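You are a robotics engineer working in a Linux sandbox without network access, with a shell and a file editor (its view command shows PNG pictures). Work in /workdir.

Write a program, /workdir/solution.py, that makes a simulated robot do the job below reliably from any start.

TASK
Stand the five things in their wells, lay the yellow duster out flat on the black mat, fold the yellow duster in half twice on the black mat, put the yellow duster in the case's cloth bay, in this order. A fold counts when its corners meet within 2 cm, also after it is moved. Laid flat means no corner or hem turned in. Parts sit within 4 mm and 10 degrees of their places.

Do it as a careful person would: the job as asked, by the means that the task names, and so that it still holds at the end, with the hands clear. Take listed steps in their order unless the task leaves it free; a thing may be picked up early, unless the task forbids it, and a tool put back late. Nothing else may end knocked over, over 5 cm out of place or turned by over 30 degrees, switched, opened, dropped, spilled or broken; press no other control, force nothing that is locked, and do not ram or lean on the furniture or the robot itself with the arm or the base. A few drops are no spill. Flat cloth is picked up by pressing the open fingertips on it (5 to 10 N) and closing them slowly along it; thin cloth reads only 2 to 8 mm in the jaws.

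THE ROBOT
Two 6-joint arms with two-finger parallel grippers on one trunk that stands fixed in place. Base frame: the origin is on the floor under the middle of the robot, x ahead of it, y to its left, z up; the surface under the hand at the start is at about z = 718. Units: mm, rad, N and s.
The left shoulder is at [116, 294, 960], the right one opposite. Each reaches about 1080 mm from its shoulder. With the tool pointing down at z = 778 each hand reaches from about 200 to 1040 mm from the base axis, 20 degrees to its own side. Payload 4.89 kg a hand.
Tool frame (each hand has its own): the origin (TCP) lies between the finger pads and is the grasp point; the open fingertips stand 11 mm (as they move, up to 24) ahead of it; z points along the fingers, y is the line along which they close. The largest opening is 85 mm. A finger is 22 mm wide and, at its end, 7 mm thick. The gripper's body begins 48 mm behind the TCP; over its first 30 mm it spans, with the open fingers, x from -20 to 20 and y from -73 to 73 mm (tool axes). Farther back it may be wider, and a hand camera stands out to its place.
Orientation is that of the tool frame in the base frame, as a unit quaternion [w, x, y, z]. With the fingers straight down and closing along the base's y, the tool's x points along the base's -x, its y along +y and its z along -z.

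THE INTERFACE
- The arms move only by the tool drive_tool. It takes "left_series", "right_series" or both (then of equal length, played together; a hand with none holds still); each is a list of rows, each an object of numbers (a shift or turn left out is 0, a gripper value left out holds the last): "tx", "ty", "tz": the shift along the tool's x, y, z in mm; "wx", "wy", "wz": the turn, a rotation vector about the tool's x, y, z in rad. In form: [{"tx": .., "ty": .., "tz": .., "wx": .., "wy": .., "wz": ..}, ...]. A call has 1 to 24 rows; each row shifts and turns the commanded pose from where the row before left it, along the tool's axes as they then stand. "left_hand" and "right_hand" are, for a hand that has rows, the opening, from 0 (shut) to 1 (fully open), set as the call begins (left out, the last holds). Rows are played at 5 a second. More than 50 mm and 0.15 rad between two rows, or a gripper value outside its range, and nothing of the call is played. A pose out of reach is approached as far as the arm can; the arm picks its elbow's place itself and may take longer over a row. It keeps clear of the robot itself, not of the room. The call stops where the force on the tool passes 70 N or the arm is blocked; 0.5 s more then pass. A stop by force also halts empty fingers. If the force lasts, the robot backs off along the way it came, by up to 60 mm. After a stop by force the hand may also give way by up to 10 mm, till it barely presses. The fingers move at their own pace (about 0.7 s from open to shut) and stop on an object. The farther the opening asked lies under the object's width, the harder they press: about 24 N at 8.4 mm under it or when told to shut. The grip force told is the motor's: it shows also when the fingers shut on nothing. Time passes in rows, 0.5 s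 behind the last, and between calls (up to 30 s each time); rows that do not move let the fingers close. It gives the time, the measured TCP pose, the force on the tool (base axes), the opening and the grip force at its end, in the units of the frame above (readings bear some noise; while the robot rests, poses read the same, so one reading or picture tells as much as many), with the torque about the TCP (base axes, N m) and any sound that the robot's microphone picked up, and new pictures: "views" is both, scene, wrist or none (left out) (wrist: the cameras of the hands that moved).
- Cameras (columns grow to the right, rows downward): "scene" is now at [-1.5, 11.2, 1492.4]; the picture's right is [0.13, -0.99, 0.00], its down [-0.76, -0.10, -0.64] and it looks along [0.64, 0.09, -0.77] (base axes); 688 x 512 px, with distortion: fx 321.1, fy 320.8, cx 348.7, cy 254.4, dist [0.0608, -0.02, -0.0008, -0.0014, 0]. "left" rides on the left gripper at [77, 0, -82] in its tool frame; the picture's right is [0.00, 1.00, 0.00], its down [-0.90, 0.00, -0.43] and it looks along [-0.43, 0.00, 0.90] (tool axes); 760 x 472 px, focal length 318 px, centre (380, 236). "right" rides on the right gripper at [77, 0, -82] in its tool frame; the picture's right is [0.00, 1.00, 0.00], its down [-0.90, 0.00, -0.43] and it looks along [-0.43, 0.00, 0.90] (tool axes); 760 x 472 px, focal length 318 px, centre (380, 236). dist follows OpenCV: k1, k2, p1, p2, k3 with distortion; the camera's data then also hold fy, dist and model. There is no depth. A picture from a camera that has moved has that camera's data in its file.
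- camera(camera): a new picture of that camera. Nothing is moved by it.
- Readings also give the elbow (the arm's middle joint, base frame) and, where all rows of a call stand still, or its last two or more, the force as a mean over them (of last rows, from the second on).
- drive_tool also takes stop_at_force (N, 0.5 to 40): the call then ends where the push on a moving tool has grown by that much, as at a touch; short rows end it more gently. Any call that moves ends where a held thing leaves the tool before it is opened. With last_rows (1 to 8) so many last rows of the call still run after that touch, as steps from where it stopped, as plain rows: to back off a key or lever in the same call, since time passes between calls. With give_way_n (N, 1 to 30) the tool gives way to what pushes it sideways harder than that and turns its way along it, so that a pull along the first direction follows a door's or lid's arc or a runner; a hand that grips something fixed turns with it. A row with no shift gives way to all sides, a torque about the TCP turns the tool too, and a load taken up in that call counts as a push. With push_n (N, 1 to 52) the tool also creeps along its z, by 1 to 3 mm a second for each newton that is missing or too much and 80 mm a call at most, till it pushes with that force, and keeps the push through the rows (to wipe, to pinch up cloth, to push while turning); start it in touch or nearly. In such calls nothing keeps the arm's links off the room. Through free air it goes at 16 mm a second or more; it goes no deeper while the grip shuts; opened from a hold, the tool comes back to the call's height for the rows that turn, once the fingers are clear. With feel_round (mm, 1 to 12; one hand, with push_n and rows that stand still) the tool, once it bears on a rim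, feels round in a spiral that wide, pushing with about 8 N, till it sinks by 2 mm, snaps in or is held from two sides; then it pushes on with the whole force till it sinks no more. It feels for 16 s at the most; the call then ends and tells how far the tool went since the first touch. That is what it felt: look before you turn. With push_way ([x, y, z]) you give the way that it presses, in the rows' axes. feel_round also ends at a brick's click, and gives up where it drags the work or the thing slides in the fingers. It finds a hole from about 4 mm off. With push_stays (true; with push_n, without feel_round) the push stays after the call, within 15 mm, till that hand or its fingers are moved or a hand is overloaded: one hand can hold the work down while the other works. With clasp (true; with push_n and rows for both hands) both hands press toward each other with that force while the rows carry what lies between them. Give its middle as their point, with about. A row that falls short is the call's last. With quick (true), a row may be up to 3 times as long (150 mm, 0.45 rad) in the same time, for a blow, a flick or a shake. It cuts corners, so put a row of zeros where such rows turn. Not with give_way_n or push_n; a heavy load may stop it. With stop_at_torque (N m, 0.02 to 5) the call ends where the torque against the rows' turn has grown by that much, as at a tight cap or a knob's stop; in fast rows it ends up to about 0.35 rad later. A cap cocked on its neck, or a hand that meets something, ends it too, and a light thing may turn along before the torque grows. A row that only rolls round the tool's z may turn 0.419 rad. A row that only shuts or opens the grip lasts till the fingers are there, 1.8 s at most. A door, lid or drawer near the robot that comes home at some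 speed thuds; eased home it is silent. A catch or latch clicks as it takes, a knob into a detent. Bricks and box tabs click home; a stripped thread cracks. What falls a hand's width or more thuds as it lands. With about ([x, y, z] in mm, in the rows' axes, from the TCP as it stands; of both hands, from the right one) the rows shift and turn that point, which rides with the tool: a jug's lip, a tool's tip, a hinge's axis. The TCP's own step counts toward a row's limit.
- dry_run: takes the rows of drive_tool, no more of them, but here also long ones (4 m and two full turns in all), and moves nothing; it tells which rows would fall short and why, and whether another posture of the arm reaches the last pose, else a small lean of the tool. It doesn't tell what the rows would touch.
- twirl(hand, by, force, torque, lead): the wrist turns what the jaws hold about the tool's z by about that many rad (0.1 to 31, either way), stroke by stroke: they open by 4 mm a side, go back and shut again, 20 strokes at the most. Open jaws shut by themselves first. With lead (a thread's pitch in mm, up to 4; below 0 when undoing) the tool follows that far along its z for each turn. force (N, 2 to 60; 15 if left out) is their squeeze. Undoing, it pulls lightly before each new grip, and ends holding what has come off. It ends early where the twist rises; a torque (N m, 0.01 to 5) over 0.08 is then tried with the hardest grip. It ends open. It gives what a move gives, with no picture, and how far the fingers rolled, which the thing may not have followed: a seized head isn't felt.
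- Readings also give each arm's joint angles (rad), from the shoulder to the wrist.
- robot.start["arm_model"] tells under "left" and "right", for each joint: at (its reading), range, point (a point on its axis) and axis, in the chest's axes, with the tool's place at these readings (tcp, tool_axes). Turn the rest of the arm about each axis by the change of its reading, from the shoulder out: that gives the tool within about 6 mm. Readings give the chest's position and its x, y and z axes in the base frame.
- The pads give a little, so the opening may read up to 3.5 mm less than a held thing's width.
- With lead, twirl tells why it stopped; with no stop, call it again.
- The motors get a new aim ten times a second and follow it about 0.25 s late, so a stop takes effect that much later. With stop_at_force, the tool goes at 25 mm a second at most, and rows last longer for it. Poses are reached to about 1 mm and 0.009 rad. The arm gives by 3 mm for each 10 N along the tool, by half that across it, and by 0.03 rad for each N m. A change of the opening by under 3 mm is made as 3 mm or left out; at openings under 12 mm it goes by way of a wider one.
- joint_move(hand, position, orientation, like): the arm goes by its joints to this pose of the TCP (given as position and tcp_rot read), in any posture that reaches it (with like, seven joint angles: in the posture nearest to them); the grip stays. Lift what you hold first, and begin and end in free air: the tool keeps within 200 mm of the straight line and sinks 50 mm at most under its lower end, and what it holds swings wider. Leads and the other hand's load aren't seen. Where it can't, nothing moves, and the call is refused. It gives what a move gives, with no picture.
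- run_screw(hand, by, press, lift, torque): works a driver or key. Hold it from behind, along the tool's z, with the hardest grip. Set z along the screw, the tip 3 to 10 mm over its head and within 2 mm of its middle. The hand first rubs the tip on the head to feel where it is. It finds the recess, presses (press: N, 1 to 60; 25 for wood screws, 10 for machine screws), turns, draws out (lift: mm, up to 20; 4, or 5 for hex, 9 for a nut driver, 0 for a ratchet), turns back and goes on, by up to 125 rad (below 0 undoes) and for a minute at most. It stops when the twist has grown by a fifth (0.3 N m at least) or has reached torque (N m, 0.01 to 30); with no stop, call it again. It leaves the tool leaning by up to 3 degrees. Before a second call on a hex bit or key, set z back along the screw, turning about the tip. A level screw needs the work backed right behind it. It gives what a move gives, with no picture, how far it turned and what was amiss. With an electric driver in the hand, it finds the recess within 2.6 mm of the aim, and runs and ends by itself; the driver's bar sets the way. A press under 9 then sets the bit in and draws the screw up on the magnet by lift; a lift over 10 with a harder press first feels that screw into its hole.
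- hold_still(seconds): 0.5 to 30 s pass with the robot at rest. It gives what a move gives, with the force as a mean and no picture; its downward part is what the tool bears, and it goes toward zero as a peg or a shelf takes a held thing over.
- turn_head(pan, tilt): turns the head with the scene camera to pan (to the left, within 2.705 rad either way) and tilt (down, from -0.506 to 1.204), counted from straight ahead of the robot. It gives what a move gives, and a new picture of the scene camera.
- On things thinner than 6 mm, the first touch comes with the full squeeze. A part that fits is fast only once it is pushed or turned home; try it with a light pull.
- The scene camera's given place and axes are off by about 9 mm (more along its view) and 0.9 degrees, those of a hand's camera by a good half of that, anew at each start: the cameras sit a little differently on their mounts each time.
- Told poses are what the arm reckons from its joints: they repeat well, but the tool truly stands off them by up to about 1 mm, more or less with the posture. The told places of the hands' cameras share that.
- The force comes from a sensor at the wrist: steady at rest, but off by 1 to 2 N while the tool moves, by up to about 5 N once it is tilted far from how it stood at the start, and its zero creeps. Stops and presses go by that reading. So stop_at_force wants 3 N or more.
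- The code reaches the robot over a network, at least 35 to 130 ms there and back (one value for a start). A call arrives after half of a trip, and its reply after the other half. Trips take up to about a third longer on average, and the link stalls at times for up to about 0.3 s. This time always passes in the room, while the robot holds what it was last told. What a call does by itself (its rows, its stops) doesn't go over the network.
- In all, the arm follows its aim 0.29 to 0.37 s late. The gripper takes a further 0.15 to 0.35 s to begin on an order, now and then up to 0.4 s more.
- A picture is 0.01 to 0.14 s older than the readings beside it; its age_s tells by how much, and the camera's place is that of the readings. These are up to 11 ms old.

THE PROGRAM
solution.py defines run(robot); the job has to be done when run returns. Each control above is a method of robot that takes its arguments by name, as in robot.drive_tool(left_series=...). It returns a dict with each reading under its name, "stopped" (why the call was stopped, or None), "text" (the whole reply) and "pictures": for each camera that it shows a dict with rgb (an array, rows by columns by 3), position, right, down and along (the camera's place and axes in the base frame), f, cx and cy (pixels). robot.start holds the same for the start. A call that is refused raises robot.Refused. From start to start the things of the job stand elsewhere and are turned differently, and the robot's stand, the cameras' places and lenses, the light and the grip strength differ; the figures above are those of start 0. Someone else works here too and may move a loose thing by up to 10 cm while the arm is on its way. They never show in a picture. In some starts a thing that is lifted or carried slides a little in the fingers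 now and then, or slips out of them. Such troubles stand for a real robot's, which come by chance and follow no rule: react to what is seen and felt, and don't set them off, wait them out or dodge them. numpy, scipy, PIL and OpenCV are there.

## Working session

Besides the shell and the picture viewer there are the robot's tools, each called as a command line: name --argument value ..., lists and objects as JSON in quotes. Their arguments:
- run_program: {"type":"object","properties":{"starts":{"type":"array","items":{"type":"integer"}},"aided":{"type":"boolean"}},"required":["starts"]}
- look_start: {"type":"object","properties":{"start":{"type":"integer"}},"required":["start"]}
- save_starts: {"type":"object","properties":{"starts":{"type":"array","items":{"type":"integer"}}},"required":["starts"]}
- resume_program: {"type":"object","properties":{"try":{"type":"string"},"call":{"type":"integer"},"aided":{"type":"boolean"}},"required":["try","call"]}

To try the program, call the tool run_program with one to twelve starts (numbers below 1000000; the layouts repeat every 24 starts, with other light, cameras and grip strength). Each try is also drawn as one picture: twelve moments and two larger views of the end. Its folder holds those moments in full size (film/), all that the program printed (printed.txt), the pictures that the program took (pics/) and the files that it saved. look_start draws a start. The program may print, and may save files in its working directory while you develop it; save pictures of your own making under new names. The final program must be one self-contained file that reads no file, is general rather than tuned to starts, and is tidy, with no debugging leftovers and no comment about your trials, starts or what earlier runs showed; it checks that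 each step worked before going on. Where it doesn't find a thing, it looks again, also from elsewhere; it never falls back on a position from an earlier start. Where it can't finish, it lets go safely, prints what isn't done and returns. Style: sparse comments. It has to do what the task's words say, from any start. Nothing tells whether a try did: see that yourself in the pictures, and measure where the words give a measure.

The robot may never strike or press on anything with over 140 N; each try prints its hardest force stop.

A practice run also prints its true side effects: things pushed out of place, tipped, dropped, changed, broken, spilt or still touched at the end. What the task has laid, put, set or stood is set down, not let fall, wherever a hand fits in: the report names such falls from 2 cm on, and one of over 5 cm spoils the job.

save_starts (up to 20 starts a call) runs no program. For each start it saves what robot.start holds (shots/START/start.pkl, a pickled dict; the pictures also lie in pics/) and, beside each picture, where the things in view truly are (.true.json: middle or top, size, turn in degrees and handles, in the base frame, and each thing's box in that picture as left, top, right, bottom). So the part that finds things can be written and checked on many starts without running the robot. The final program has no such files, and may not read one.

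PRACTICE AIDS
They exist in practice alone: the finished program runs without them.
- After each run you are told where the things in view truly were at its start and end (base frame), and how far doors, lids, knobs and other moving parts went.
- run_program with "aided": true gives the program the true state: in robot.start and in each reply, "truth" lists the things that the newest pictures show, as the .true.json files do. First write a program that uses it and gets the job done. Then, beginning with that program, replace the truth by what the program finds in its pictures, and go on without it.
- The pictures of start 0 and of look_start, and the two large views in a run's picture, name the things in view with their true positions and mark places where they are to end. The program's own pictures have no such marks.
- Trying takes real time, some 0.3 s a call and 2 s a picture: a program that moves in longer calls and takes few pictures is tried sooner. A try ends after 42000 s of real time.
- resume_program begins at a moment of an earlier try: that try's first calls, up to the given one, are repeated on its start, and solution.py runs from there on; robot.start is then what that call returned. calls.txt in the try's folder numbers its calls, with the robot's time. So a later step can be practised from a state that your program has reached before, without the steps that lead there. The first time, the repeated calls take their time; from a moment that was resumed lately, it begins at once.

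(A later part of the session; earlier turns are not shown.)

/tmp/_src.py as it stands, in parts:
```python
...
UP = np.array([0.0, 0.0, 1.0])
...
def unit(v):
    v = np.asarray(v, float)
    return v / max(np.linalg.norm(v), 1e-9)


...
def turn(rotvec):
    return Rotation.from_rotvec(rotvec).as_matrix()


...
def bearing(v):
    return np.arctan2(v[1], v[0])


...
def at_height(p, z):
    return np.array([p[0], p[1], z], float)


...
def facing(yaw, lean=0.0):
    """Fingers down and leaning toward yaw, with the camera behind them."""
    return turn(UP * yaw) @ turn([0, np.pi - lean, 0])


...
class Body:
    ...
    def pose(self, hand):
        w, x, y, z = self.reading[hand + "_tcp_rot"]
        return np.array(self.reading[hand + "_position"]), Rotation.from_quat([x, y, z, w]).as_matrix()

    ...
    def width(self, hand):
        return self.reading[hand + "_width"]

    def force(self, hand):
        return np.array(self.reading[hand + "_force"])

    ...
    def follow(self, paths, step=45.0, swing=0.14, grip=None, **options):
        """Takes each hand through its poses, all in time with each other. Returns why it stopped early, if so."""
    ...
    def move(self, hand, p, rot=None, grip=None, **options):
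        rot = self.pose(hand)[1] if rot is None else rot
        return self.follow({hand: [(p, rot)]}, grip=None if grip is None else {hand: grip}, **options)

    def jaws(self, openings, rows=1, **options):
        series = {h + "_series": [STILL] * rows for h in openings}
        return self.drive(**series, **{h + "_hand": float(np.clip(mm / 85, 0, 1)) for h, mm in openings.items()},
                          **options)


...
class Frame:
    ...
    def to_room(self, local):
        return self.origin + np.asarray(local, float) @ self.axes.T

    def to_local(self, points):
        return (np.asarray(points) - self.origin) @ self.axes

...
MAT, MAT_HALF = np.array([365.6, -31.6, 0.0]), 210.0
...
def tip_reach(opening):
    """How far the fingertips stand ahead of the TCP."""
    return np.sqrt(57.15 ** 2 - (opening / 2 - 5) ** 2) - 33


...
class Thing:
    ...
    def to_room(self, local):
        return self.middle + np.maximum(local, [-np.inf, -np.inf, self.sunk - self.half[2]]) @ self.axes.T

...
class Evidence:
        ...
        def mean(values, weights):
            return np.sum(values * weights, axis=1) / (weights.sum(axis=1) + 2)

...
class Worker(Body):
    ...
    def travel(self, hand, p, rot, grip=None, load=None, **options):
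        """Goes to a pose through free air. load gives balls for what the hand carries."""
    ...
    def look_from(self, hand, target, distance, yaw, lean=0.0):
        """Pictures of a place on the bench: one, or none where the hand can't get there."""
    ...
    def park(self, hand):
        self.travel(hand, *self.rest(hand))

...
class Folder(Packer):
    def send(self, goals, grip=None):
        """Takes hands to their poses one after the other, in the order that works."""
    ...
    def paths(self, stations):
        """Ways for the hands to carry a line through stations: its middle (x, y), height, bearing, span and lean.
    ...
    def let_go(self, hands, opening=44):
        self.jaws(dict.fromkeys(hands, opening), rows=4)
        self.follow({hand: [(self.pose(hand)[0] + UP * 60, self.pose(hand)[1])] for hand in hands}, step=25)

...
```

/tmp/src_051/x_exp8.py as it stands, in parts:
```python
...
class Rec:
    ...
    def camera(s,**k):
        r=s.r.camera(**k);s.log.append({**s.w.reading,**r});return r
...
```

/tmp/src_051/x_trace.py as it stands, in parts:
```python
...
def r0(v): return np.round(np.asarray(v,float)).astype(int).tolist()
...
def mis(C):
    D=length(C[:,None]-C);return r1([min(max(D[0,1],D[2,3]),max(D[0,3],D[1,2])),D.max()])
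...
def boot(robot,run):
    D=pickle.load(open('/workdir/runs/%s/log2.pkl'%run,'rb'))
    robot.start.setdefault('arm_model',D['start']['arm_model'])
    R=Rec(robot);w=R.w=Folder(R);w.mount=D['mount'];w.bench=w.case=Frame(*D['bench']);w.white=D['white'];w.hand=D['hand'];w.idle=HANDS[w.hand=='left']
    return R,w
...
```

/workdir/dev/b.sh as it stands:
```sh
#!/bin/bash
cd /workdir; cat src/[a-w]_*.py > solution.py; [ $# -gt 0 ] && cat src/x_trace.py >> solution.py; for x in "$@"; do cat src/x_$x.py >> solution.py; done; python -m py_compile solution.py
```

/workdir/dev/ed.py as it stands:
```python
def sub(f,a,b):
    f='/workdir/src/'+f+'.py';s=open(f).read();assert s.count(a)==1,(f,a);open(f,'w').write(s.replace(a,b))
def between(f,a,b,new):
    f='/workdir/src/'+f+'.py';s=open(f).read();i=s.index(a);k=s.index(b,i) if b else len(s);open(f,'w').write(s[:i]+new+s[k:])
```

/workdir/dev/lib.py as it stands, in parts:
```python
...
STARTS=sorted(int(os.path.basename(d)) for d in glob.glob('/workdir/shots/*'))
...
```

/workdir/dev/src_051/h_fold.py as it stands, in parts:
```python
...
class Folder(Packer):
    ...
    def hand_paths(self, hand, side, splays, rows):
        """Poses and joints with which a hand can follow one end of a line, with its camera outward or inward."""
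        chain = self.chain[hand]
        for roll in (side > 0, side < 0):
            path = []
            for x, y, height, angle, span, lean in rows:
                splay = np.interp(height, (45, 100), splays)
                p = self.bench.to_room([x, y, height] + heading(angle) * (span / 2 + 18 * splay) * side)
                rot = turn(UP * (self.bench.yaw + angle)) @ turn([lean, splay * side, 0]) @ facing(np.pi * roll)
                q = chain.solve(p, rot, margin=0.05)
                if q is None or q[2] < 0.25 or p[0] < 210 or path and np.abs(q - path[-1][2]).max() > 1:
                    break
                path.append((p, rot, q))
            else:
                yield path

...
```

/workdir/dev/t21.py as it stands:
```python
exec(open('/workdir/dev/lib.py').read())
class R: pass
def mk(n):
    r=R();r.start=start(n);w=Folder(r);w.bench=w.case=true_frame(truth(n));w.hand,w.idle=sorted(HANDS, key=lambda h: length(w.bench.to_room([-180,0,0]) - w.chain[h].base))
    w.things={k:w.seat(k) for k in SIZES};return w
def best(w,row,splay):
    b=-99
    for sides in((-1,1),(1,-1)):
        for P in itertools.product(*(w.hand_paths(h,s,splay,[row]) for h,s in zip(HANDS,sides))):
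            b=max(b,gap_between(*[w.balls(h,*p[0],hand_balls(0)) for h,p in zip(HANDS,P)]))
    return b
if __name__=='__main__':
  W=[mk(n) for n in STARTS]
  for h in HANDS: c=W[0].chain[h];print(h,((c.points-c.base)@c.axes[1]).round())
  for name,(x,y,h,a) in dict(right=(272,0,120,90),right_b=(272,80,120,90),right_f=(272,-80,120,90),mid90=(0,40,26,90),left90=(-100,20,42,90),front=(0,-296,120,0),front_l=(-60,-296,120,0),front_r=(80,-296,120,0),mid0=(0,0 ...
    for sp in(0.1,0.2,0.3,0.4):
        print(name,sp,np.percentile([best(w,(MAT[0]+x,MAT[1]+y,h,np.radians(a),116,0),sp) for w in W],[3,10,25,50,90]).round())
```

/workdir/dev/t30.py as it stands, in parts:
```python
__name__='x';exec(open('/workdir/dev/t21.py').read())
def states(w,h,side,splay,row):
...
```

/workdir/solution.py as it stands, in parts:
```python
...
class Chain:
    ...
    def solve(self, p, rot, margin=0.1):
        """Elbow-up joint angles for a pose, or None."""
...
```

resume_program --try "051_start3003" --call 174 --aided true

```text
start 3003: the program ran to its end; ended at 487 s after 49 calls; force stops 0; side effects: none; picture: runs/053_start3003/film.png
truly, at the start (base frame, mm): brass slide middle [689.0, 355.0, 753.0], turned -118.0 degrees; fret paste tin middle [970.0, 596.0, 743.0], turned -28.0 degrees; pocket tuner middle [846.0, 573.0, 734.0], turned 56.0 degrees; gloss cleaner bottle middle [758.0, 390.0, 766.0], turned 141.0 degrees; string oil bottle middle [879.0, 515.0, 757.0], turned 148.0 degrees; yellow duster middle [682.0, 50.0, 727.0], its own corners [[615.0, 13.0, 712.0], [692.0, 54.0, 713.0], [806.0, 79.0, 712.0], [676.0, -57.0, 712.0]], 32% lying open; black mat top [655.0, 33.0, 711.0], turned 47.0 degrees; case's cloth bay top [926.0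, 280.0, 728.0], turned -133.0 degrees
truly, at the end (base frame, mm): yellow duster middle [680.0, 9.0, 713.0], its own corners [[729.0, 178.0, 714.0], [729.0, 177.0, 712.0], [521.0, -63.0, 713.0], [522.0, -60.0, 715.0]], 50% lying open; black mat top [655.0, 33.0, 711.0], turned 47.0 degrees; case's cloth bay top [926.0, 280.0, 728.0], turned -133.0 degrees; care case job board middle [931.0, 370.0, 717.0], turned -133.0 degrees; care case middle [974.0, 331.0, 739.0], turned -133.0 degrees
[[208, -80, 2], [210, -79, 0], [528, -74, 1], [524, -76, 4]]
2 5 [-1.8, 0.1, 2.3] [39.0, -0.1, -0.1] [37, 37, 37, 38]
4 5 [1.6, -0.4, 2.0] [-38.5, 0.9, 0.1] [37, 37, 37, 38]
8 5 [-3.1, -0.2, 7.9] [38.5, 0.5, -0.3] [38, 38, 38, 38]
16 5 [4.5, -1.0, 14.9] [-37.7, 1.2, 0.0] [37, 37, 37, 37]
32 5 [-9.0, -0.7, 32.9] [35.2, 3.0, 0.1] [37, 38, 38, 37]
8 1.7 [2.6, 0.3, 7.4] [-37.9, 0.7, -0.3] [37, 38, 38, 37]
8 20 [-2.6, -0.5, 6.8] [37.5, 0.7, -0.1] [37, 37, 37, 37]
4 1.7 [1.5, 0.6, 4.1] [-38.1, -0.3, 0.0] [37, 38, 37, 37]
```

```bash
cd /workdir
cat > src/x_e.py <<'EOF'
def corners(w):
    r=w.robot.camera(camera='left');w.im=r['pictures']['left']['rgb'];return w.bench.to_local(w.robot.T['yellow duster']['own_corners'])
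def press(w,h,spot,rot,o,push):
    p=w.bench.to_room(at_height(spot,tip_reach(o)+3))
    w.travel(h,p+UP*40,rot,grip=o);w.follow({h:[(p+UP*12,rot),(p+UP*5,rot),(p+UP*2,rot)]},step=20);w.jaws({h:o},rows=4,push_n=push)
def up(w,h): w.move(h,w.pose(h)[0]+UP*50,step=15)
IM=[]
def shot(w,tag):
    im=w.im[170:400,240:520,::-1].copy();cv2.putText(im,tag,(3,13),0,.45,(255,255,255));IM.append(im)
def sheet(cols):
    while len(IM)%cols: IM.append(IM[0]*0)
    cv2.imwrite('/workdir/dev/m1.png',np.vstack([np.hstack(IM[i:i+cols]) for i in range(0,len(IM),cols)]))
EOF
cp src/x_e.py src/x_h.py
cat > src/x_e.py <<'EOF'
def run(robot):
    R,w=boot(robot,'051_start3003');C=corners(w);h='left';rot=facing(w.bench.yaw+np.pi/2)
    for k,(dx,o,push,n) in enumerate([(0,80,8,1),(-80,44,8,1),(80,44,8,8),(-40,80,8,10),(40,60,20,1),(-100,60,3,1),(100,44,20,1),(-20,60,8,6)]):
        press(w,h,C.mean(0)+[dx,22,0],rot,o,push)
        for oo in np.linspace(o,13,n)[1:]: w.jaws({h:oo},rows=2,push_n=push)
        w.jaws({h:0},rows=5,push_n=push);f=w.force(h)[2];up(w,h);D=corners(w);shot(w,str((dx,o,push,n)))
        d=(D-C)[:,0];print(dx,o,push,n,'w',w.width(h),f,'gathered',r0([d[0]-d[3],d[1]-d[2]]),r0(d))
        w.move(h,w.pose(h)[0]-UP*40,step=15);w.let_go([h]);C=corners(w)
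        s=np.sign(MAT[0]-C[:,0].mean());x=np.sort(C[:,0]*s)[-2]*s-25*s
        press(w,h,[x,C[:,1].mean()+70,0],facing(w.bench.yaw+np.pi),80,5);w.move(h,w.pose(h)[0]+w.bench.axes[:,0]*45*s,step=15,push_n=5);up(w,h);C=corners(w);print('   ',r0(C[:,0]))
    sheet(4)
EOF
dev/b.sh h e
```

```text
(no output)
```

resume_program --try "051_start3003" --call 174 --aided true

```text
start 3003: the program ran to its end; ended at 661 s after 150 calls; force stops 0; side effects: none; picture: runs/054_start3003/film.png
truly, at the start (base frame, mm): brass slide middle [689.0, 355.0, 753.0], turned -118.0 degrees; fret paste tin middle [970.0, 596.0, 743.0], turned -28.0 degrees; pocket tuner middle [846.0, 573.0, 734.0], turned 56.0 degrees; gloss cleaner bottle middle [758.0, 390.0, 766.0], turned 141.0 degrees; string oil bottle middle [879.0, 515.0, 757.0], turned 148.0 degrees; yellow duster middle [682.0, 50.0, 727.0], its own corners [[615.0, 13.0, 712.0], [692.0, 54.0, 713.0], [806.0, 79.0, 712.0], [676.0, -57.0, 712.0]], 32% lying open; black mat top [655.0, 33.0, 711.0], turned 47.0 degrees; case's cloth bay top [926.0, 280.0, 728.0], turned -133.0 degrees
truly, at the end (base frame, mm): fret paste tin middle [1064.0, 447.0, 755.0], turned -38.0 degrees; gloss cleaner bottle middle [1122.0, 397.0, 778.0], turned -79.0 degrees; string oil bottle middle [1074.0, 345.0, 769.0], turned 158.0 degrees; yellow duster middle [636.0, 34.0, 714.0], its own corners [[657.0, 180.0, 712.0], [703.0, 191.0, 712.0], [473.0, -7.0, 715.0], [478.0, -15.0, 714.0]], 50% lying open; black mat top [655.0, 33.0, 711.0], turned 47.0 degrees; care case job board middle [931.0, 370.0, 717.0], turned -133.0 degrees; care case middle [974.0, 331.0, 739.0], turned -133.0 degrees
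0 80 8 1 w 4.4 8.3 gathered [115, 97] [59, 58, -39, -56]
    [205, 206, 494, 484]
-80 44 8 1 w 2.9 8.0 gathered [61, 3] [63, 5, 1, 2]
    [275, 225, 538, 530]
80 44 8 8 w 2.4 8.8 gathered [42, 24] [-3, 13, -10, -45]
    [221, 194, 505, 468]
-40 80 8 10 w 10.8 8.1 gathered [119, 119] [78, 75, -44, -40]
    [282, 255, 509, 475]
40 60 20 1 w 4.0 19.7 gathered [24, 52] [-11, -8, -61, -35]
    [275, 254, 517, 512]
-100 60 3 1 w 3.5 2.7 gathered [4, 16] [14, 28, 13, 11]
    [198, 190, 498, 490]
100 44 20 1 w 4.0 19.9 gathered [57, 82] [28, 26, -55, -29]
    [254, 245, 529, 545]
-20 60 8 6 w 11.7 7.9 gathered [66, 27] [48, 20, -7, -18]
    [257, 217, 519, 521]
```

View /workdir/dev/m1.png

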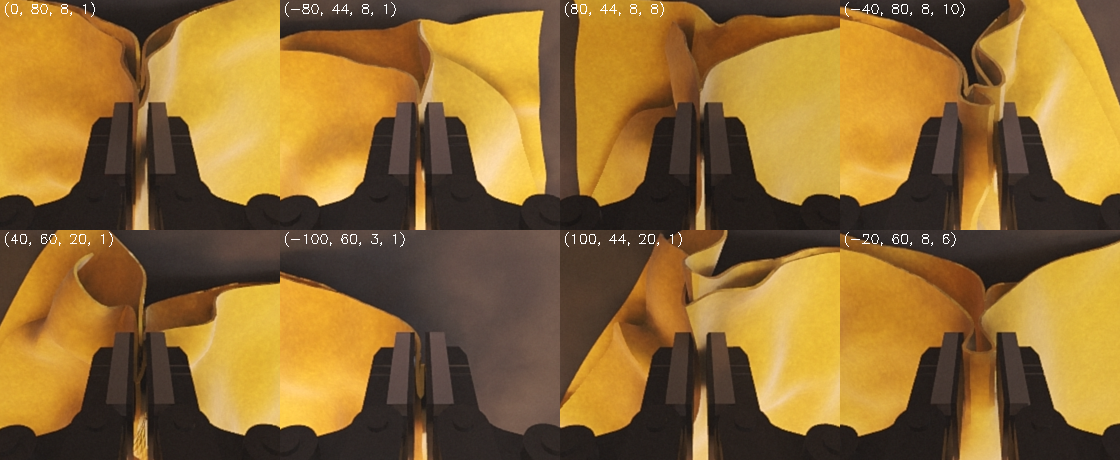

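```bash
cd /workdir
cat >> src/x_h.py <<'EOF'
import os
def job():
    q=open('/workdir/dev/which').read().strip().split('\n');open('/workdir/dev/which','w').write('\n'.join(q[1:]));print(q[0]);run,rest=q[0].split(None,1);return run,eval(rest)
IM=pickle.load(open('/workdir/dev/shots.pkl','rb')) if os.path.exists('/workdir/dev/shots.pkl') else []
def shot(w,tag,box=(170,380,240,520)):
    im=cv2.resize(w.im[box[0]:box[1],box[2]:box[3],::-1],(200,150),interpolation=cv2.INTER_AREA);cv2.putText(im,tag,(3,13),0,.45,(255,255,255));IM.append(im)
def sheet(cols):
    pickle.dump(IM,open('/workdir/dev/shots.pkl','wb'))
    while len(IM)%cols: IM.append(IM[0]*0)
    cv2.imwrite('/workdir/dev/m1.png',np.vstack([np.hstack(IM[i:i+cols]) for i in range(0,len(IM),cols)]))
def result(w,mid):
    w.park('right');w.look_from('left',mid,230,np.pi/2+.6,0.2);C=corners(w);shot(w,'M%.0f'%mis(C)[1],(56,416,140,620));print('END',r0(C),mis(C))
EOF
cat > src/x_e.py <<'EOF'
def run(robot):
    run,(o,push,steps,lean)=job();R,w=boot(robot,run);C=corners(w)
    a=C.mean(0)*[1,1,0];u=unit(at_height(C[C[:,0]>a[0]].mean(0)-a,0));b=a+np.cross(UP,u)*158
    mid,span,ang=(a+b)[:2]/2,158-42,bearing(b-a);drop=157-o/2+24
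    P=None
    for y in (mid[1],mid[1]+40,mid[1]-40):
        st=[(*mid,tip_reach(o)+3,ang,span,0),(*mid,drop+45,ang,span,0)]+[(x,y,z,np.pi/2,span,l) for x,z,l in[(638,drop+45,0),(633,drop-40,0),(548,85,0),(400,62,lean/2),(340,42-8*abs(lean),lean)]]
        P=P or next(w.paths(st),None)
    w.send({h:(P[h][0][0]+UP*70,P[h][0][1]) for h in P},o)
    w.follow({h:[(P[h][0][0]+UP*z,P[h][0][1]) for z in(12,5,0,0)] for h in P},step=20)
    w.jaws(dict.fromkeys(P,o),rows=4,push_n=push)
    for s in steps:
        w.jaws(dict.fromkeys(P,abs(s)),rows=3 if s else 5,push_n=push)
        if s<=0: D=corners(w);d=(D-C)[:,0];shot(w,str(s));print(s,r0(d),[w.width(h) for h in P])
    k=5;w.follow({h:P[h][1:k] for h in P},step=22);corners(w);shot(w,'up',(56,416,140,620))
    w.follow({h:P[h][k:] for h in P},step=22);print(r0(corners(w)));shot(w,'down',(56,416,140,620))
    w.let_go(list(P));result(w,np.array([400,y+40,0]));sheet(6)
EOF
rm -f dev/shots.pkl; cat > dev/which <<'EOF'
051_start3003 84,10,(81,78,-74,68,60,-50,38,25,13,0),-0.5
051_start3003 84,25,(81,78,-74,68,60,-50,38,25,13,0),-0.5
051_start3003 64,25,(61,58,-54,48,-40,28,13,0),-0.5
EOF
dev/b.sh h e
```

```text
(no output)
```

resume_program --try "051_start3003" --call 174 --aided true

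```text
start 3003: the program crashed; ended at 403 s after 1 calls; force stops 0; side effects: none; picture: runs/055_start3003/film.png
truly, at the start (base frame, mm): brass slide middle [689.0, 355.0, 753.0], turned -118.0 degrees; fret paste tin middle [970.0, 596.0, 743.0], turned -28.0 degrees; pocket tuner middle [846.0, 573.0, 734.0], turned 56.0 degrees; gloss cleaner bottle middle [758.0, 390.0, 766.0], turned 141.0 degrees; string oil bottle middle [879.0, 515.0, 757.0], turned 148.0 degrees; yellow duster middle [682.0, 50.0, 727.0], its own corners [[615.0, 13.0, 712.0], [692.0, 54.0, 713.0], [806.0, 79.0, 712.0], [676.0, -57.0, 712.0]], 32% lying open; black mat top [655.0, 33.0, 711.0], turned 47.0 degrees; case's cloth bay top [926.0, 280.0, 728.0], turned -133.0 degrees
truly, at the end (base frame, mm): brass slide middle [1016.0, 394.0, 765.0], turned -128.0 degrees; fret paste tin middle [1064.0, 447.0, 755.0], turned -38.0 degrees; gloss cleaner bottle middle [1122.0, 397.0, 778.0], turned -79.0 degrees; string oil bottle middle [1074.0, 345.0, 769.0], turned 158.0 degrees; yellow duster middle [674.0, 14.0, 713.0], its own corners [[726.0, 182.0, 714.0], [726.0, 180.0, 712.0], [514.0, -57.0, 713.0], [515.0, -53.0, 716.0]], 50% lying open; black mat top [655.0, 33.0, 711.0], turned 47.0 degrees; case's cloth bay top [926.0, 280.0, 728.0], turned -133.0 degrees; coiled lead middle [939.0, -234.0, 1271.0], turned -133.0 degrees
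051_start3003 84,10,(81,78,-74,68,60,-50,38,25,13,0),-0.5
Traceback (most recent call last):
  File "solution.py", line 1951, in run
    w.send({h:(P[h][0][0]+UP*70,P[h][0][1]) for h in P},o)
                                                     ^
TypeError: 'NoneType' object is not iterable
```

resume_program --try "051_start3003" --call 174 --aided true

```text
start 3003: the program crashed; ended at 403 s after 1 calls; force stops 0; side effects: none; picture: runs/056_start3003/film.png
truly, at the start (base frame, mm): brass slide middle [689.0, 355.0, 753.0], turned -118.0 degrees; fret paste tin middle [970.0, 596.0, 743.0], turned -28.0 degrees; pocket tuner middle [846.0, 573.0, 734.0], turned 56.0 degrees; gloss cleaner bottle middle [758.0, 390.0, 766.0], turned 141.0 degrees; string oil bottle middle [879.0, 515.0, 757.0], turned 148.0 degrees; yellow duster middle [682.0, 50.0, 727.0], its own corners [[615.0, 13.0, 712.0], [692.0, 54.0, 713.0], [806.0, 79.0, 712.0], [676.0, -57.0, 712.0]], 32% lying open; black mat top [655.0, 33.0, 711.0], turned 47.0 degrees; case's cloth bay top [926.0, 280.0, 728.0], turned -133.0 degrees
truly, at the end (base frame, mm): brass slide middle [1016.0, 394.0, 765.0], turned -128.0 degrees; fret paste tin middle [1064.0, 447.0, 755.0], turned -38.0 degrees; gloss cleaner bottle middle [1122.0, 397.0, 778.0], turned -79.0 degrees; string oil bottle middle [1074.0, 345.0, 769.0], turned 158.0 degrees; yellow duster middle [674.0, 14.0, 713.0], its own corners [[726.0, 182.0, 714.0], [726.0, 180.0, 712.0], [514.0, -57.0, 713.0], [515.0, -53.0, 716.0]], 50% lying open; black mat top [655.0, 33.0, 711.0], turned 47.0 degrees; case's cloth bay top [926.0, 280.0, 728.0], turned -133.0 degrees; coiled lead middle [939.0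, -234.0, 1271.0], turned -133.0 degrees
051_start3003 84,25,(81,78,-74,68,60,-50,38,25,13,0),-0.5
Traceback (most recent call last):
  File "solution.py", line 1951, in run
    w.send({h:(P[h][0][0]+UP*70,P[h][0][1]) for h in P},o)
                                                     ^
TypeError: 'NoneType' object is not iterable
```

resume_program --try "051_start3003" --call 174 --aided true

```text
start 3003: the program crashed; ended at 403 s after 1 calls; force stops 0; side effects: none; picture: runs/057_start3003/film.png
truly, at the start (base frame, mm): brass slide middle [689.0, 355.0, 753.0], turned -118.0 degrees; fret paste tin middle [970.0, 596.0, 743.0], turned -28.0 degrees; pocket tuner middle [846.0, 573.0, 734.0], turned 56.0 degrees; gloss cleaner bottle middle [758.0, 390.0, 766.0], turned 141.0 degrees; string oil bottle middle [879.0, 515.0, 757.0], turned 148.0 degrees; yellow duster middle [682.0, 50.0, 727.0], its own corners [[615.0, 13.0, 712.0], [692.0, 54.0, 713.0], [806.0, 79.0, 712.0], [676.0, -57.0, 712.0]], 32% lying open; black mat top [655.0, 33.0, 711.0], turned 47.0 degrees; case's cloth bay top [926.0, 280.0, 728.0], turned -133.0 degrees
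truly, at the end (base frame, mm): brass slide middle [1016.0, 394.0, 765.0], turned -128.0 degrees; fret paste tin middle [1064.0, 447.0, 755.0], turned -38.0 degrees; gloss cleaner bottle middle [1122.0, 397.0, 778.0], turned -79.0 degrees; string oil bottle middle [1074.0, 345.0, 769.0], turned 158.0 degrees; yellow duster middle [674.0, 14.0, 713.0], its own corners [[726.0, 182.0, 714.0], [726.0, 180.0, 712.0], [514.0, -57.0, 713.0], [515.0, -53.0, 716.0]], 50% lying open; black mat top [655.0, 33.0, 711.0], turned 47.0 degrees; case's cloth bay top [926.0, 280.0, 728.0], turned -133.0 degrees; coiled lead middle [939.0, -234.0, 1271.0], turned -133.0 degrees
051_start3003 64,25,(61,58,-54,48,-40,28,13,0),-0.5
Traceback (most recent call last):
  File "solution.py", line 1951, in run
    w.send({h:(P[h][0][0]+UP*70,P[h][0][1]) for h in P},o)
                                                     ^
TypeError: 'NoneType' object is not iterable
```

View /workdir/dev/m1.png

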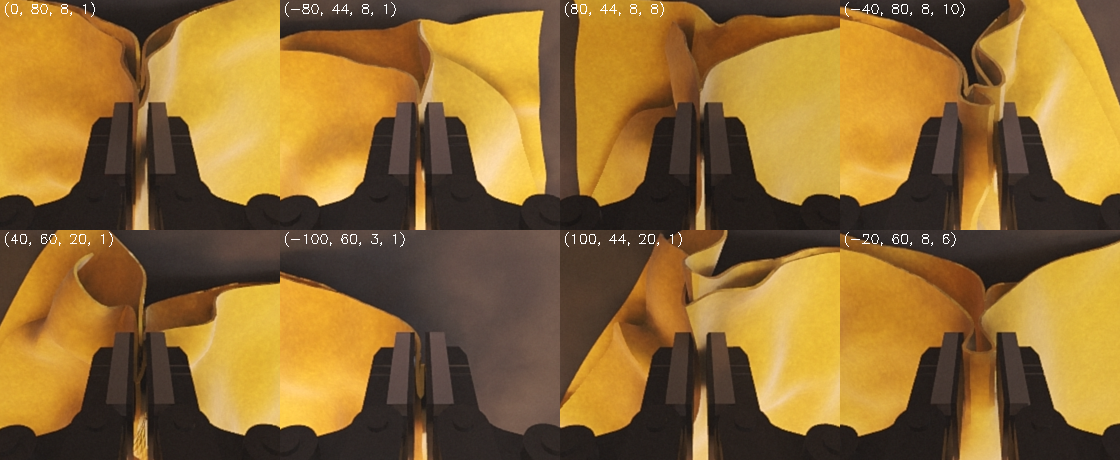

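```bash
cd /workdir && python - <<'EOF'
s=open('src/x_e.py').read()
s=s.replace("(*mid,tip_reach(o)+3,ang,span,0)","(*mid,26,ang,span,0)").replace("for z in(12,5,0,0)]","for z in np.array([12,5,0,0])+tip_reach(o)-23]")
open('src/x_e.py','w').write(s)
exec(open('dev/ed.py').read())
sub('h_fold',"turn([lean, splay * side, 0]) @ facing(np.pi * roll)","turn([lean, 0, 0]) @ turn([0, splay * side, 0])\n                rot = rot @ facing(np.pi * roll)")
__name__='x';exec(open('/workdir/dev/t21.py').read())
W=[mk(n) for n in STARTS]
for lean in (0,-.3,-.5,-.7):
  ok=0
  for w in W:
    P=None;mid=(366,0);drop=139;span=116
    for y in(0,40,-40):
        st=[(*mid,26,np.pi/2,span,0),(*mid,drop+45,np.pi/2,span,0)]+[(x,y,z,np.pi/2,span,l) for x,z,l in[(638,drop+45,0),(633,drop-40,0),(548,85,0),(400,62,lean/2),(340,42-8*abs(lean),lean)]]
        P=P or next(w.paths(st),None)
    ok+=P is not None
  print(lean,ok,len(W))
EOF
rm -f dev/shots.pkl; cat > dev/which <<'EOF'
051_start3003 84,10,(81,78,-74,68,60,-50,38,25,13,0),-0.5
051_start3003 84,25,(81,78,-74,68,60,-50,38,25,13,0),-0.5
051_start3003 64,25,(61,58,-54,48,-40,28,13,0),-0.5
EOF
dev/b.sh h e
```

```text
0 85 88
-0.3 85 88
-0.5 69 88
-0.7 18 88
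```

resume_program --try "051_start3003" --call 174 --aided true

```text
start 3003: the program crashed; ended at 403 s after 1 calls; force stops 0; side effects: none; picture: runs/058_start3003/film.png
truly, at the start (base frame, mm): brass slide middle [689.0, 355.0, 753.0], turned -118.0 degrees; fret paste tin middle [970.0, 596.0, 743.0], turned -28.0 degrees; pocket tuner middle [846.0, 573.0, 734.0], turned 56.0 degrees; gloss cleaner bottle middle [758.0, 390.0, 766.0], turned 141.0 degrees; string oil bottle middle [879.0, 515.0, 757.0], turned 148.0 degrees; yellow duster middle [682.0, 50.0, 727.0], its own corners [[615.0, 13.0, 712.0], [692.0, 54.0, 713.0], [806.0, 79.0, 712.0], [676.0, -57.0, 712.0]], 32% lying open; black mat top [655.0, 33.0, 711.0], turned 47.0 degrees; case's cloth bay top [926.0, 280.0, 728.0], turned -133.0 degrees
truly, at the end (base frame, mm): brass slide middle [1016.0, 394.0, 765.0], turned -128.0 degrees; fret paste tin middle [1064.0, 447.0, 755.0], turned -38.0 degrees; gloss cleaner bottle middle [1122.0, 397.0, 778.0], turned -79.0 degrees; string oil bottle middle [1074.0, 345.0, 769.0], turned 158.0 degrees; yellow duster middle [674.0, 14.0, 713.0], its own corners [[726.0, 182.0, 714.0], [726.0, 180.0, 712.0], [514.0, -57.0, 713.0], [515.0, -53.0, 716.0]], 50% lying open; black mat top [655.0, 33.0, 711.0], turned 47.0 degrees; case's cloth bay top [926.0, 280.0, 728.0], turned -133.0 degrees; coiled lead middle [939.0, -234.0, 1271.0], turned -133.0 degrees
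051_start3003 84,10,(81,78,-74,68,60,-50,38,25,13,0),-0.5
Traceback (most recent call last):
  File "solution.py", line 1952, in run
    w.send({h:(P[h][0][0]+UP*70,P[h][0][1]) for h in P},o)
                                                     ^
TypeError: 'NoneType' object is not iterable
```

```bash
cd /workdir && cat > dev/mock.py <<'EOF'
import sys,pickle,os,shutil,runpy,numpy as np
from scipy.spatial.transform import Rotation as Ro
D=pickle.load(open('/workdir/runs/%s/log2.pkl'%sys.argv[1],'rb'));n=int(sys.argv[2]);L=[r for r in D['log'] if r['n']<=n][-3:]
keep={f:open(f,'rb').read() if os.path.exists(f) else None for f in('/workdir/dev/which','/workdir/dev/shots.pkl')}
os.makedirs('/tmp/mock',exist_ok=True);os.chdir('/tmp/mock');G=runpy.run_path('/workdir/solution.py')
class M:
    class Refused(Exception): pass
    def __init__(s): s.start=s.r=dict(L[-1]);s.k=0;s.c={h:G['Chain'](D['start']['arm_model'][h],np.array(D['start']['chest position'])) for h in('left','right')}
    def camera(s,camera): s.k+=1;l=L[(s.k-1)%3];return {**s.r,'pictures':{camera:list(l['pictures'].values())[0]}}
    def drive_tool(s,**k):
        r=s.r=dict(s.r,stopped=None,text='')
        for h in('left','right'):
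            w,x,y,z=r[h+'_tcp_rot'];R=Ro.from_quat([x,y,z,w]);p=np.array(r[h+'_position'])
            for row in k.get(h+'_series',[]): p=p+R.apply([row.get(a,0) for a in('tx','ty','tz')]);R=R*Ro.from_rotvec([row.get(a,0) for a in('wx','wy','wz')])
            x,y,z,w=R.as_quat();r[h+'_tcp_rot']=[w,x,y,z];r[h+'_position']=p.tolist();q=s.c[h].solve(p,R.as_matrix(),-.1);assert q is not None,(h,p);r[h+'_joint angles']=np.insert(q,2,0).tolist()
            if h+'_hand' in k: r[h+'_width']=max(k[h+'_hand']*85,float(os.environ.get('W',4.4)))
        return r
try: G['run'](M())
finally:
    for f,b in keep.items(): open(f,'wb').write(b) if b is not None else os.path.exists(f) and os.remove(f)
EOF
rm -f dev/shots.pkl; cat > dev/which <<'EOF'
051_start3003 84,10,(81,78,-74,68,60,-50,38,25,13,0),-0.3
051_start3003 84,25,(81,78,-74,68,60,-50,38,25,13,0),-0.3
051_start3003 64,25,(61,58,-54,48,-40,28,13,0),-0.3
EOF
python dev/mock.py 051_start3003 174 2>&1 | tail -2
```

```text
[[208, -80, 2], [210, -79, 0], [528, -74, 1], [524, -76, 4]]
END [[208, -80, 2], [210, -79, 0], [528, -74, 1], [524, -76, 4]] [5.1, 319.5]
```

resume_program --try "051_start3003" --call 174 --aided true

```text
start 3003: the program ran to its end; ended at 470 s after 31 calls; force stops 0; side effects: none; picture: runs/059_start3003/film.png
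truly, at the start (base frame, mm): brass slide middle [689.0, 355.0, 753.0], turned -118.0 degrees; fret paste tin middle [970.0, 596.0, 743.0], turned -28.0 degrees; pocket tuner middle [846.0, 573.0, 734.0], turned 56.0 degrees; gloss cleaner bottle middle [758.0, 390.0, 766.0], turned 141.0 degrees; string oil bottle middle [879.0, 515.0, 757.0], turned 148.0 degrees; yellow duster middle [682.0, 50.0, 727.0], its own corners [[615.0, 13.0, 712.0], [692.0, 54.0, 713.0], [806.0, 79.0, 712.0], [676.0, -57.0, 712.0]], 32% lying open; black mat top [655.0, 33.0, 711.0], turned 47.0 degrees; case's cloth bay top [926.0, 280.0, 728.0], turned -133.0 degrees
truly, at the end (base frame, mm): gloss cleaner bottle middle [1122.0, 397.0, 778.0], turned -79.0 degrees; string oil bottle middle [1074.0, 345.0, 769.0], turned 158.0 degrees; yellow duster middle [658.0, -3.0, 716.0], its own corners [[554.0, -4.0, 712.0], [554.0, -7.0, 715.0], [553.0, -17.0, 716.0], [559.0, 3.0, 716.0]], 25% lying open; black mat top [655.0, 33.0, 711.0], turned 47.0 degrees; case's cloth bay top [926.0, 280.0, 728.0], turned -133.0 degrees
051_start3003 84,10,(81,78,-74,68,60,-50,38,25,13,0),-0.3
-74 [6, 6, -7, -6] [73.3, 73.3]
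-50 [17, 17, -17, -17] [50.4, 50.4]
0 [34, 34, -36, -39] [7.9, 4.0]
[[462, -81, 0], [464, -79, 3], [472, -73, 4], [453, -82, 3]]
END [[462, -81, 0], [464, -79, 3], [472, -73, 4], [453, -82, 4]] [10.1, 20.9]
```

resume_program --try "051_start3003" --call 174 --aided true

```text
start 3003: the program ran to its end; ended at 506 s after 31 calls; force stops 0; side effects: none; picture: runs/060_start3003/film.png
truly, at the start (base frame, mm): brass slide middle [689.0, 355.0, 753.0], turned -118.0 degrees; fret paste tin middle [970.0, 596.0, 743.0], turned -28.0 degrees; pocket tuner middle [846.0, 573.0, 734.0], turned 56.0 degrees; gloss cleaner bottle middle [758.0, 390.0, 766.0], turned 141.0 degrees; string oil bottle middle [879.0, 515.0, 757.0], turned 148.0 degrees; yellow duster middle [682.0, 50.0, 727.0], its own corners [[615.0, 13.0, 712.0], [692.0, 54.0, 713.0], [806.0, 79.0, 712.0], [676.0, -57.0, 712.0]], 32% lying open; black mat top [655.0, 33.0, 711.0], turned 47.0 degrees; case's cloth bay top [926.0, 280.0, 728.0], turned -133.0 degrees
truly, at the end (base frame, mm): gloss cleaner bottle middle [1122.0, 397.0, 778.0], turned -79.0 degrees; string oil bottle middle [1074.0, 345.0, 769.0], turned 158.0 degrees; yellow duster middle [650.0, -11.0, 716.0], its own corners [[560.0, -21.0, 712.0], [556.0, -34.0, 712.0], [533.0, -14.0, 712.0], [539.0, -1.0, 715.0]], 29% lying open; black mat top [655.0, 33.0, 711.0], turned 47.0 degrees; case's cloth bay top [926.0, 280.0, 728.0], turned -133.0 degrees
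051_start3003 84,25,(81,78,-74,68,60,-50,38,25,13,0),-0.3
-74 [37, 37, -36, -37] [88.0, 88.0]
-50 [37, 37, -36, -37] [88.0, 88.0]
0 [37, 37, -36, -37] [88.0, 88.0]
[[469, -66, 0], [482, -60, 0], [482, -91, 0], [467, -95, 3]]
END [[470, -65, 0], [482, -59, 0], [483, -90, 0], [470, -94, 3]] [14.6, 37.2]
```

resume_program --try "051_start3003" --call 174 --aided true

```text
start 3003: the program ran to its end; ended at 492 s after 29 calls; force stops 0; side effects: none; picture: runs/061_start3003/film.png
truly, at the start (base frame, mm): brass slide middle [689.0, 355.0, 753.0], turned -118.0 degrees; fret paste tin middle [970.0, 596.0, 743.0], turned -28.0 degrees; pocket tuner middle [846.0, 573.0, 734.0], turned 56.0 degrees; gloss cleaner bottle middle [758.0, 390.0, 766.0], turned 141.0 degrees; string oil bottle middle [879.0, 515.0, 757.0], turned 148.0 degrees; yellow duster middle [682.0, 50.0, 727.0], its own corners [[615.0, 13.0, 712.0], [692.0, 54.0, 713.0], [806.0, 79.0, 712.0], [676.0, -57.0, 712.0]], 32% lying open; black mat top [655.0, 33.0, 711.0], turned 47.0 degrees; case's cloth bay top [926.0, 280.0, 728.0], turned -133.0 degrees
truly, at the end (base frame, mm): gloss cleaner bottle middle [1122.0, 397.0, 778.0], turned -79.0 degrees; string oil bottle middle [1074.0, 345.0, 769.0], turned 158.0 degrees; yellow duster middle [647.0, -12.0, 716.0], its own corners [[551.0, -12.0, 712.0], [548.0, -16.0, 713.0], [530.0, -18.0, 712.0], [541.0, -10.0, 719.0]], 27% lying open; black mat top [655.0, 33.0, 711.0], turned 47.0 degrees; case's cloth bay top [926.0, 280.0, 728.0], turned -133.0 degrees
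051_start3003 64,25,(61,58,-54,48,-40,28,13,0),-0.3
-54 [31, 31, -31, -31] [88.0, 88.0]
-40 [31, 31, -31, -31] [88.0, 88.0]
0 [31, 31, -31, -31] [88.0, 88.0]
[[470, -78, 0], [474, -76, 1], [488, -89, 0], [473, -86, 7]]
END [[470, -78, 0], [475, -77, 1], [488, -89, 0], [475, -86, 7]] [15.3, 21.8]
```

View /workdir/dev/m1.png

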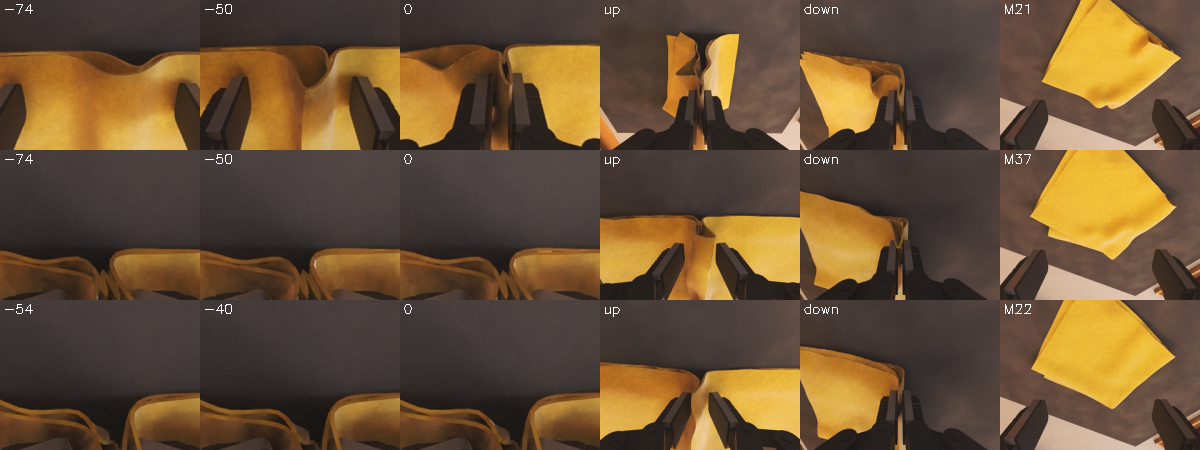

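```bash
cd /workdir
sed -i 's/mid,span,ang=(a+b)\[:2\]\/2,158-42/mid,span,ang=(a+b)[:2]\/2+[3,0],158-2*inset/; s/(o,push,steps,lean)=job/(o,push,steps,lean,inset)=job/' src/x_e.py
rm -f dev/shots.pkl; cat > dev/which <<'EOF'
051_start3003 50,10,(47,44,-41,37,32,-26,20,13,0),-0.3,18
051_start3003 62,12,(59,56,-52,47,41,-34,27,20,13,0),-0.3,14
051_start3003 40,12,(37,34,-31,27,23,-18,13,0),-0.3,14
EOF
dev/b.sh h e; python dev/mock.py 051_start3003 174 2>&1 | tail -1
```

```text
END [[208, -80, 2], [210, -79, 0], [528, -74, 1], [524, -76, 4]] [5.1, 319.5]
```

resume_program --try "051_start3003" --call 174 --aided true

```text
start 3003: the program ran to its end; ended at 463 s after 30 calls; force stops 0; side effects: none; picture: runs/062_start3003/film.png
truly, at the start (base frame, mm): brass slide middle [689.0, 355.0, 753.0], turned -118.0 degrees; fret paste tin middle [970.0, 596.0, 743.0], turned -28.0 degrees; pocket tuner middle [846.0, 573.0, 734.0], turned 56.0 degrees; gloss cleaner bottle middle [758.0, 390.0, 766.0], turned 141.0 degrees; string oil bottle middle [879.0, 515.0, 757.0], turned 148.0 degrees; yellow duster middle [682.0, 50.0, 727.0], its own corners [[615.0, 13.0, 712.0], [692.0, 54.0, 713.0], [806.0, 79.0, 712.0], [676.0, -57.0, 712.0]], 32% lying open; black mat top [655.0, 33.0, 711.0], turned 47.0 degrees; case's cloth bay top [926.0, 280.0, 728.0], turned -133.0 degrees
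truly, at the end (base frame, mm): gloss cleaner bottle middle [1122.0, 397.0, 778.0], turned -79.0 degrees; string oil bottle middle [1074.0, 345.0, 769.0], turned 158.0 degrees; yellow duster middle [644.0, -15.0, 715.0], its own corners [[541.0, -14.0, 712.0], [538.0, -19.0, 715.0], [539.0, -22.0, 716.0], [541.0, -15.0, 717.0]], 26% lying open; black mat top [655.0, 33.0, 711.0], turned 47.0 degrees; case's cloth bay top [926.0, 280.0, 728.0], turned -133.0 degrees
051_start3003 50,10,(47,44,-41,37,32,-26,20,13,0),-0.3,18
-41 [5, 5, -4, -4] [40.7, 41.1]
-26 [13, 13, -13, -13] [25.3, 25.3]
0 [20, 19, -20, -21] [7.9, 4.0]
[[478, -84, 0], [484, -83, 3], [484, -80, 4], [478, -84, 5]]
END [[478, -84, 0], [484, -83, 3], [485, -80, 4], [479, -83, 5]] [5.1, 9.2]
```

resume_program --try "051_start3003" --call 174 --aided true

```text
start 3003: the program ran to its end; ended at 466 s after 31 calls; force stops 0; side effects: none; picture: runs/063_start3003/film.png
truly, at the start (base frame, mm): brass slide middle [689.0, 355.0, 753.0], turned -118.0 degrees; fret paste tin middle [970.0, 596.0, 743.0], turned -28.0 degrees; pocket tuner middle [846.0, 573.0, 734.0], turned 56.0 degrees; gloss cleaner bottle middle [758.0, 390.0, 766.0], turned 141.0 degrees; string oil bottle middle [879.0, 515.0, 757.0], turned 148.0 degrees; yellow duster middle [682.0, 50.0, 727.0], its own corners [[615.0, 13.0, 712.0], [692.0, 54.0, 713.0], [806.0, 79.0, 712.0], [676.0, -57.0, 712.0]], 32% lying open; black mat top [655.0, 33.0, 711.0], turned 47.0 degrees; case's cloth bay top [926.0, 280.0, 728.0], turned -133.0 degrees
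truly, at the end (base frame, mm): gloss cleaner bottle middle [1122.0, 397.0, 778.0], turned -79.0 degrees; string oil bottle middle [1074.0, 345.0, 769.0], turned 158.0 degrees; yellow duster middle [655.0, -28.0, 716.0], its own corners [[544.0, -23.0, 712.0], [561.0, -84.0, 713.0], [562.0, -85.0, 714.0], [553.0, -25.0, 717.0]], 29% lying open; black mat top [655.0, 33.0, 711.0], turned 47.0 degrees; case's cloth bay top [926.0, 280.0, 728.0], turned -133.0 degrees
051_start3003 62,12,(59,56,-52,47,41,-34,27,20,13,0),-0.3,14
-52 [6, 6, -6, -6] [51.7, 52.4]
-34 [16, 16, -16, -16] [31.2, 32.8]
0 [33, 19, -23, -27] [11.2, 5.9]
[[482, -75, 0], [516, -22, 1], [515, -19, 2], [478, -67, 4]]
END [[482, -75, 0], [516, -22, 1], [516, -20, 2], [478, -67, 5]] [10.5, 64.6]
```

resume_program --try "051_start3003" --call 174 --aided true

```text
start 3003: the program ran to its end; ended at 461 s after 29 calls; force stops 0; side effects: none; picture: runs/064_start3003/film.png
truly, at the start (base frame, mm): brass slide middle [689.0, 355.0, 753.0], turned -118.0 degrees; fret paste tin middle [970.0, 596.0, 743.0], turned -28.0 degrees; pocket tuner middle [846.0, 573.0, 734.0], turned 56.0 degrees; gloss cleaner bottle middle [758.0, 390.0, 766.0], turned 141.0 degrees; string oil bottle middle [879.0, 515.0, 757.0], turned 148.0 degrees; yellow duster middle [682.0, 50.0, 727.0], its own corners [[615.0, 13.0, 712.0], [692.0, 54.0, 713.0], [806.0, 79.0, 712.0], [676.0, -57.0, 712.0]], 32% lying open; black mat top [655.0, 33.0, 711.0], turned 47.0 degrees; case's cloth bay top [926.0, 280.0, 728.0], turned -133.0 degrees
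truly, at the end (base frame, mm): gloss cleaner bottle middle [1122.0, 397.0, 778.0], turned -79.0 degrees; string oil bottle middle [1074.0, 345.0, 769.0], turned 158.0 degrees; yellow duster middle [649.0, -42.0, 717.0], its own corners [[540.0, -21.0, 712.0], [582.0, -140.0, 712.0], [562.0, -118.0, 712.0], [540.0, -27.0, 715.0]], 32% lying open; black mat top [655.0, 33.0, 711.0], turned 47.0 degrees; case's cloth bay top [926.0, 280.0, 728.0], turned -133.0 degrees
051_start3003 40,12,(37,34,-31,27,23,-18,13,0),-0.3,14
-31 [6, 6, -6, -6] [30.4, 31.2]
-18 [11, 11, -13, -12] [17.2, 16.5]
0 [19, 15, -18, -19] [2.4, 3.5]
[[484, -80, 0], [543, 32, 0], [540, 2, 0], [488, -76, 3]]
END [[484, -80, 0], [543, 32, 0], [540, 2, 0], [488, -76, 3]] [29.7, 126.2]
```

View /workdir/dev/m1.png

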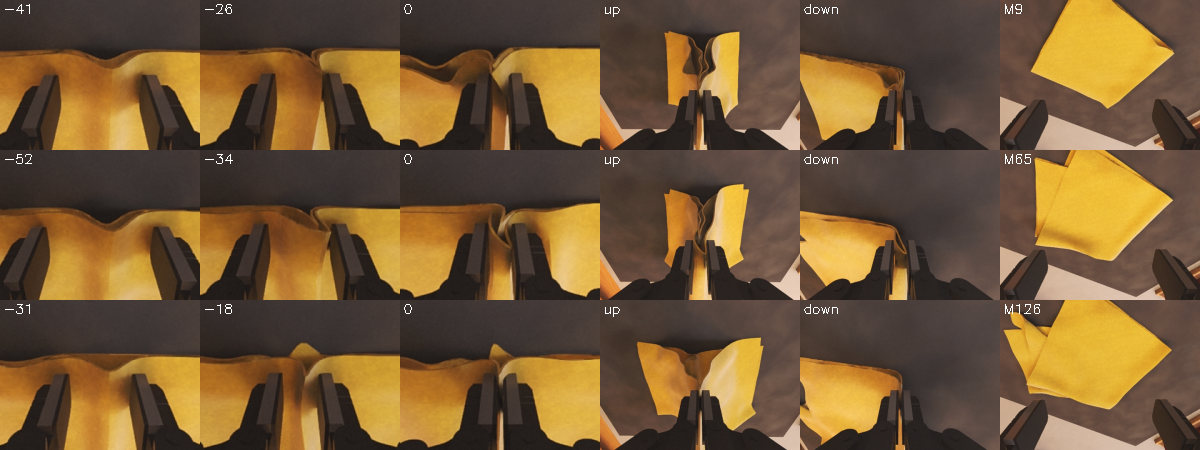

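```bash
cd /workdir && python - <<'EOF'
import cv2,glob,numpy as np
rows=[]
for r in('059','062','063'):
    F=sorted(glob.glob('runs/%s_*/pics/*left.png'%r))[-6:-2]
    rows.append(np.hstack([cv2.resize(cv2.imread(f)[190:350,280:480],None,fx=1.75,fy=1.75,interpolation=cv2.INTER_CUBIC) for f in F]))
im=np.vstack(rows);cv2.imwrite('dev/m1.png',np.uint8(255*(im/255.)**0.8))
EOF
```

```text
(no output)
```

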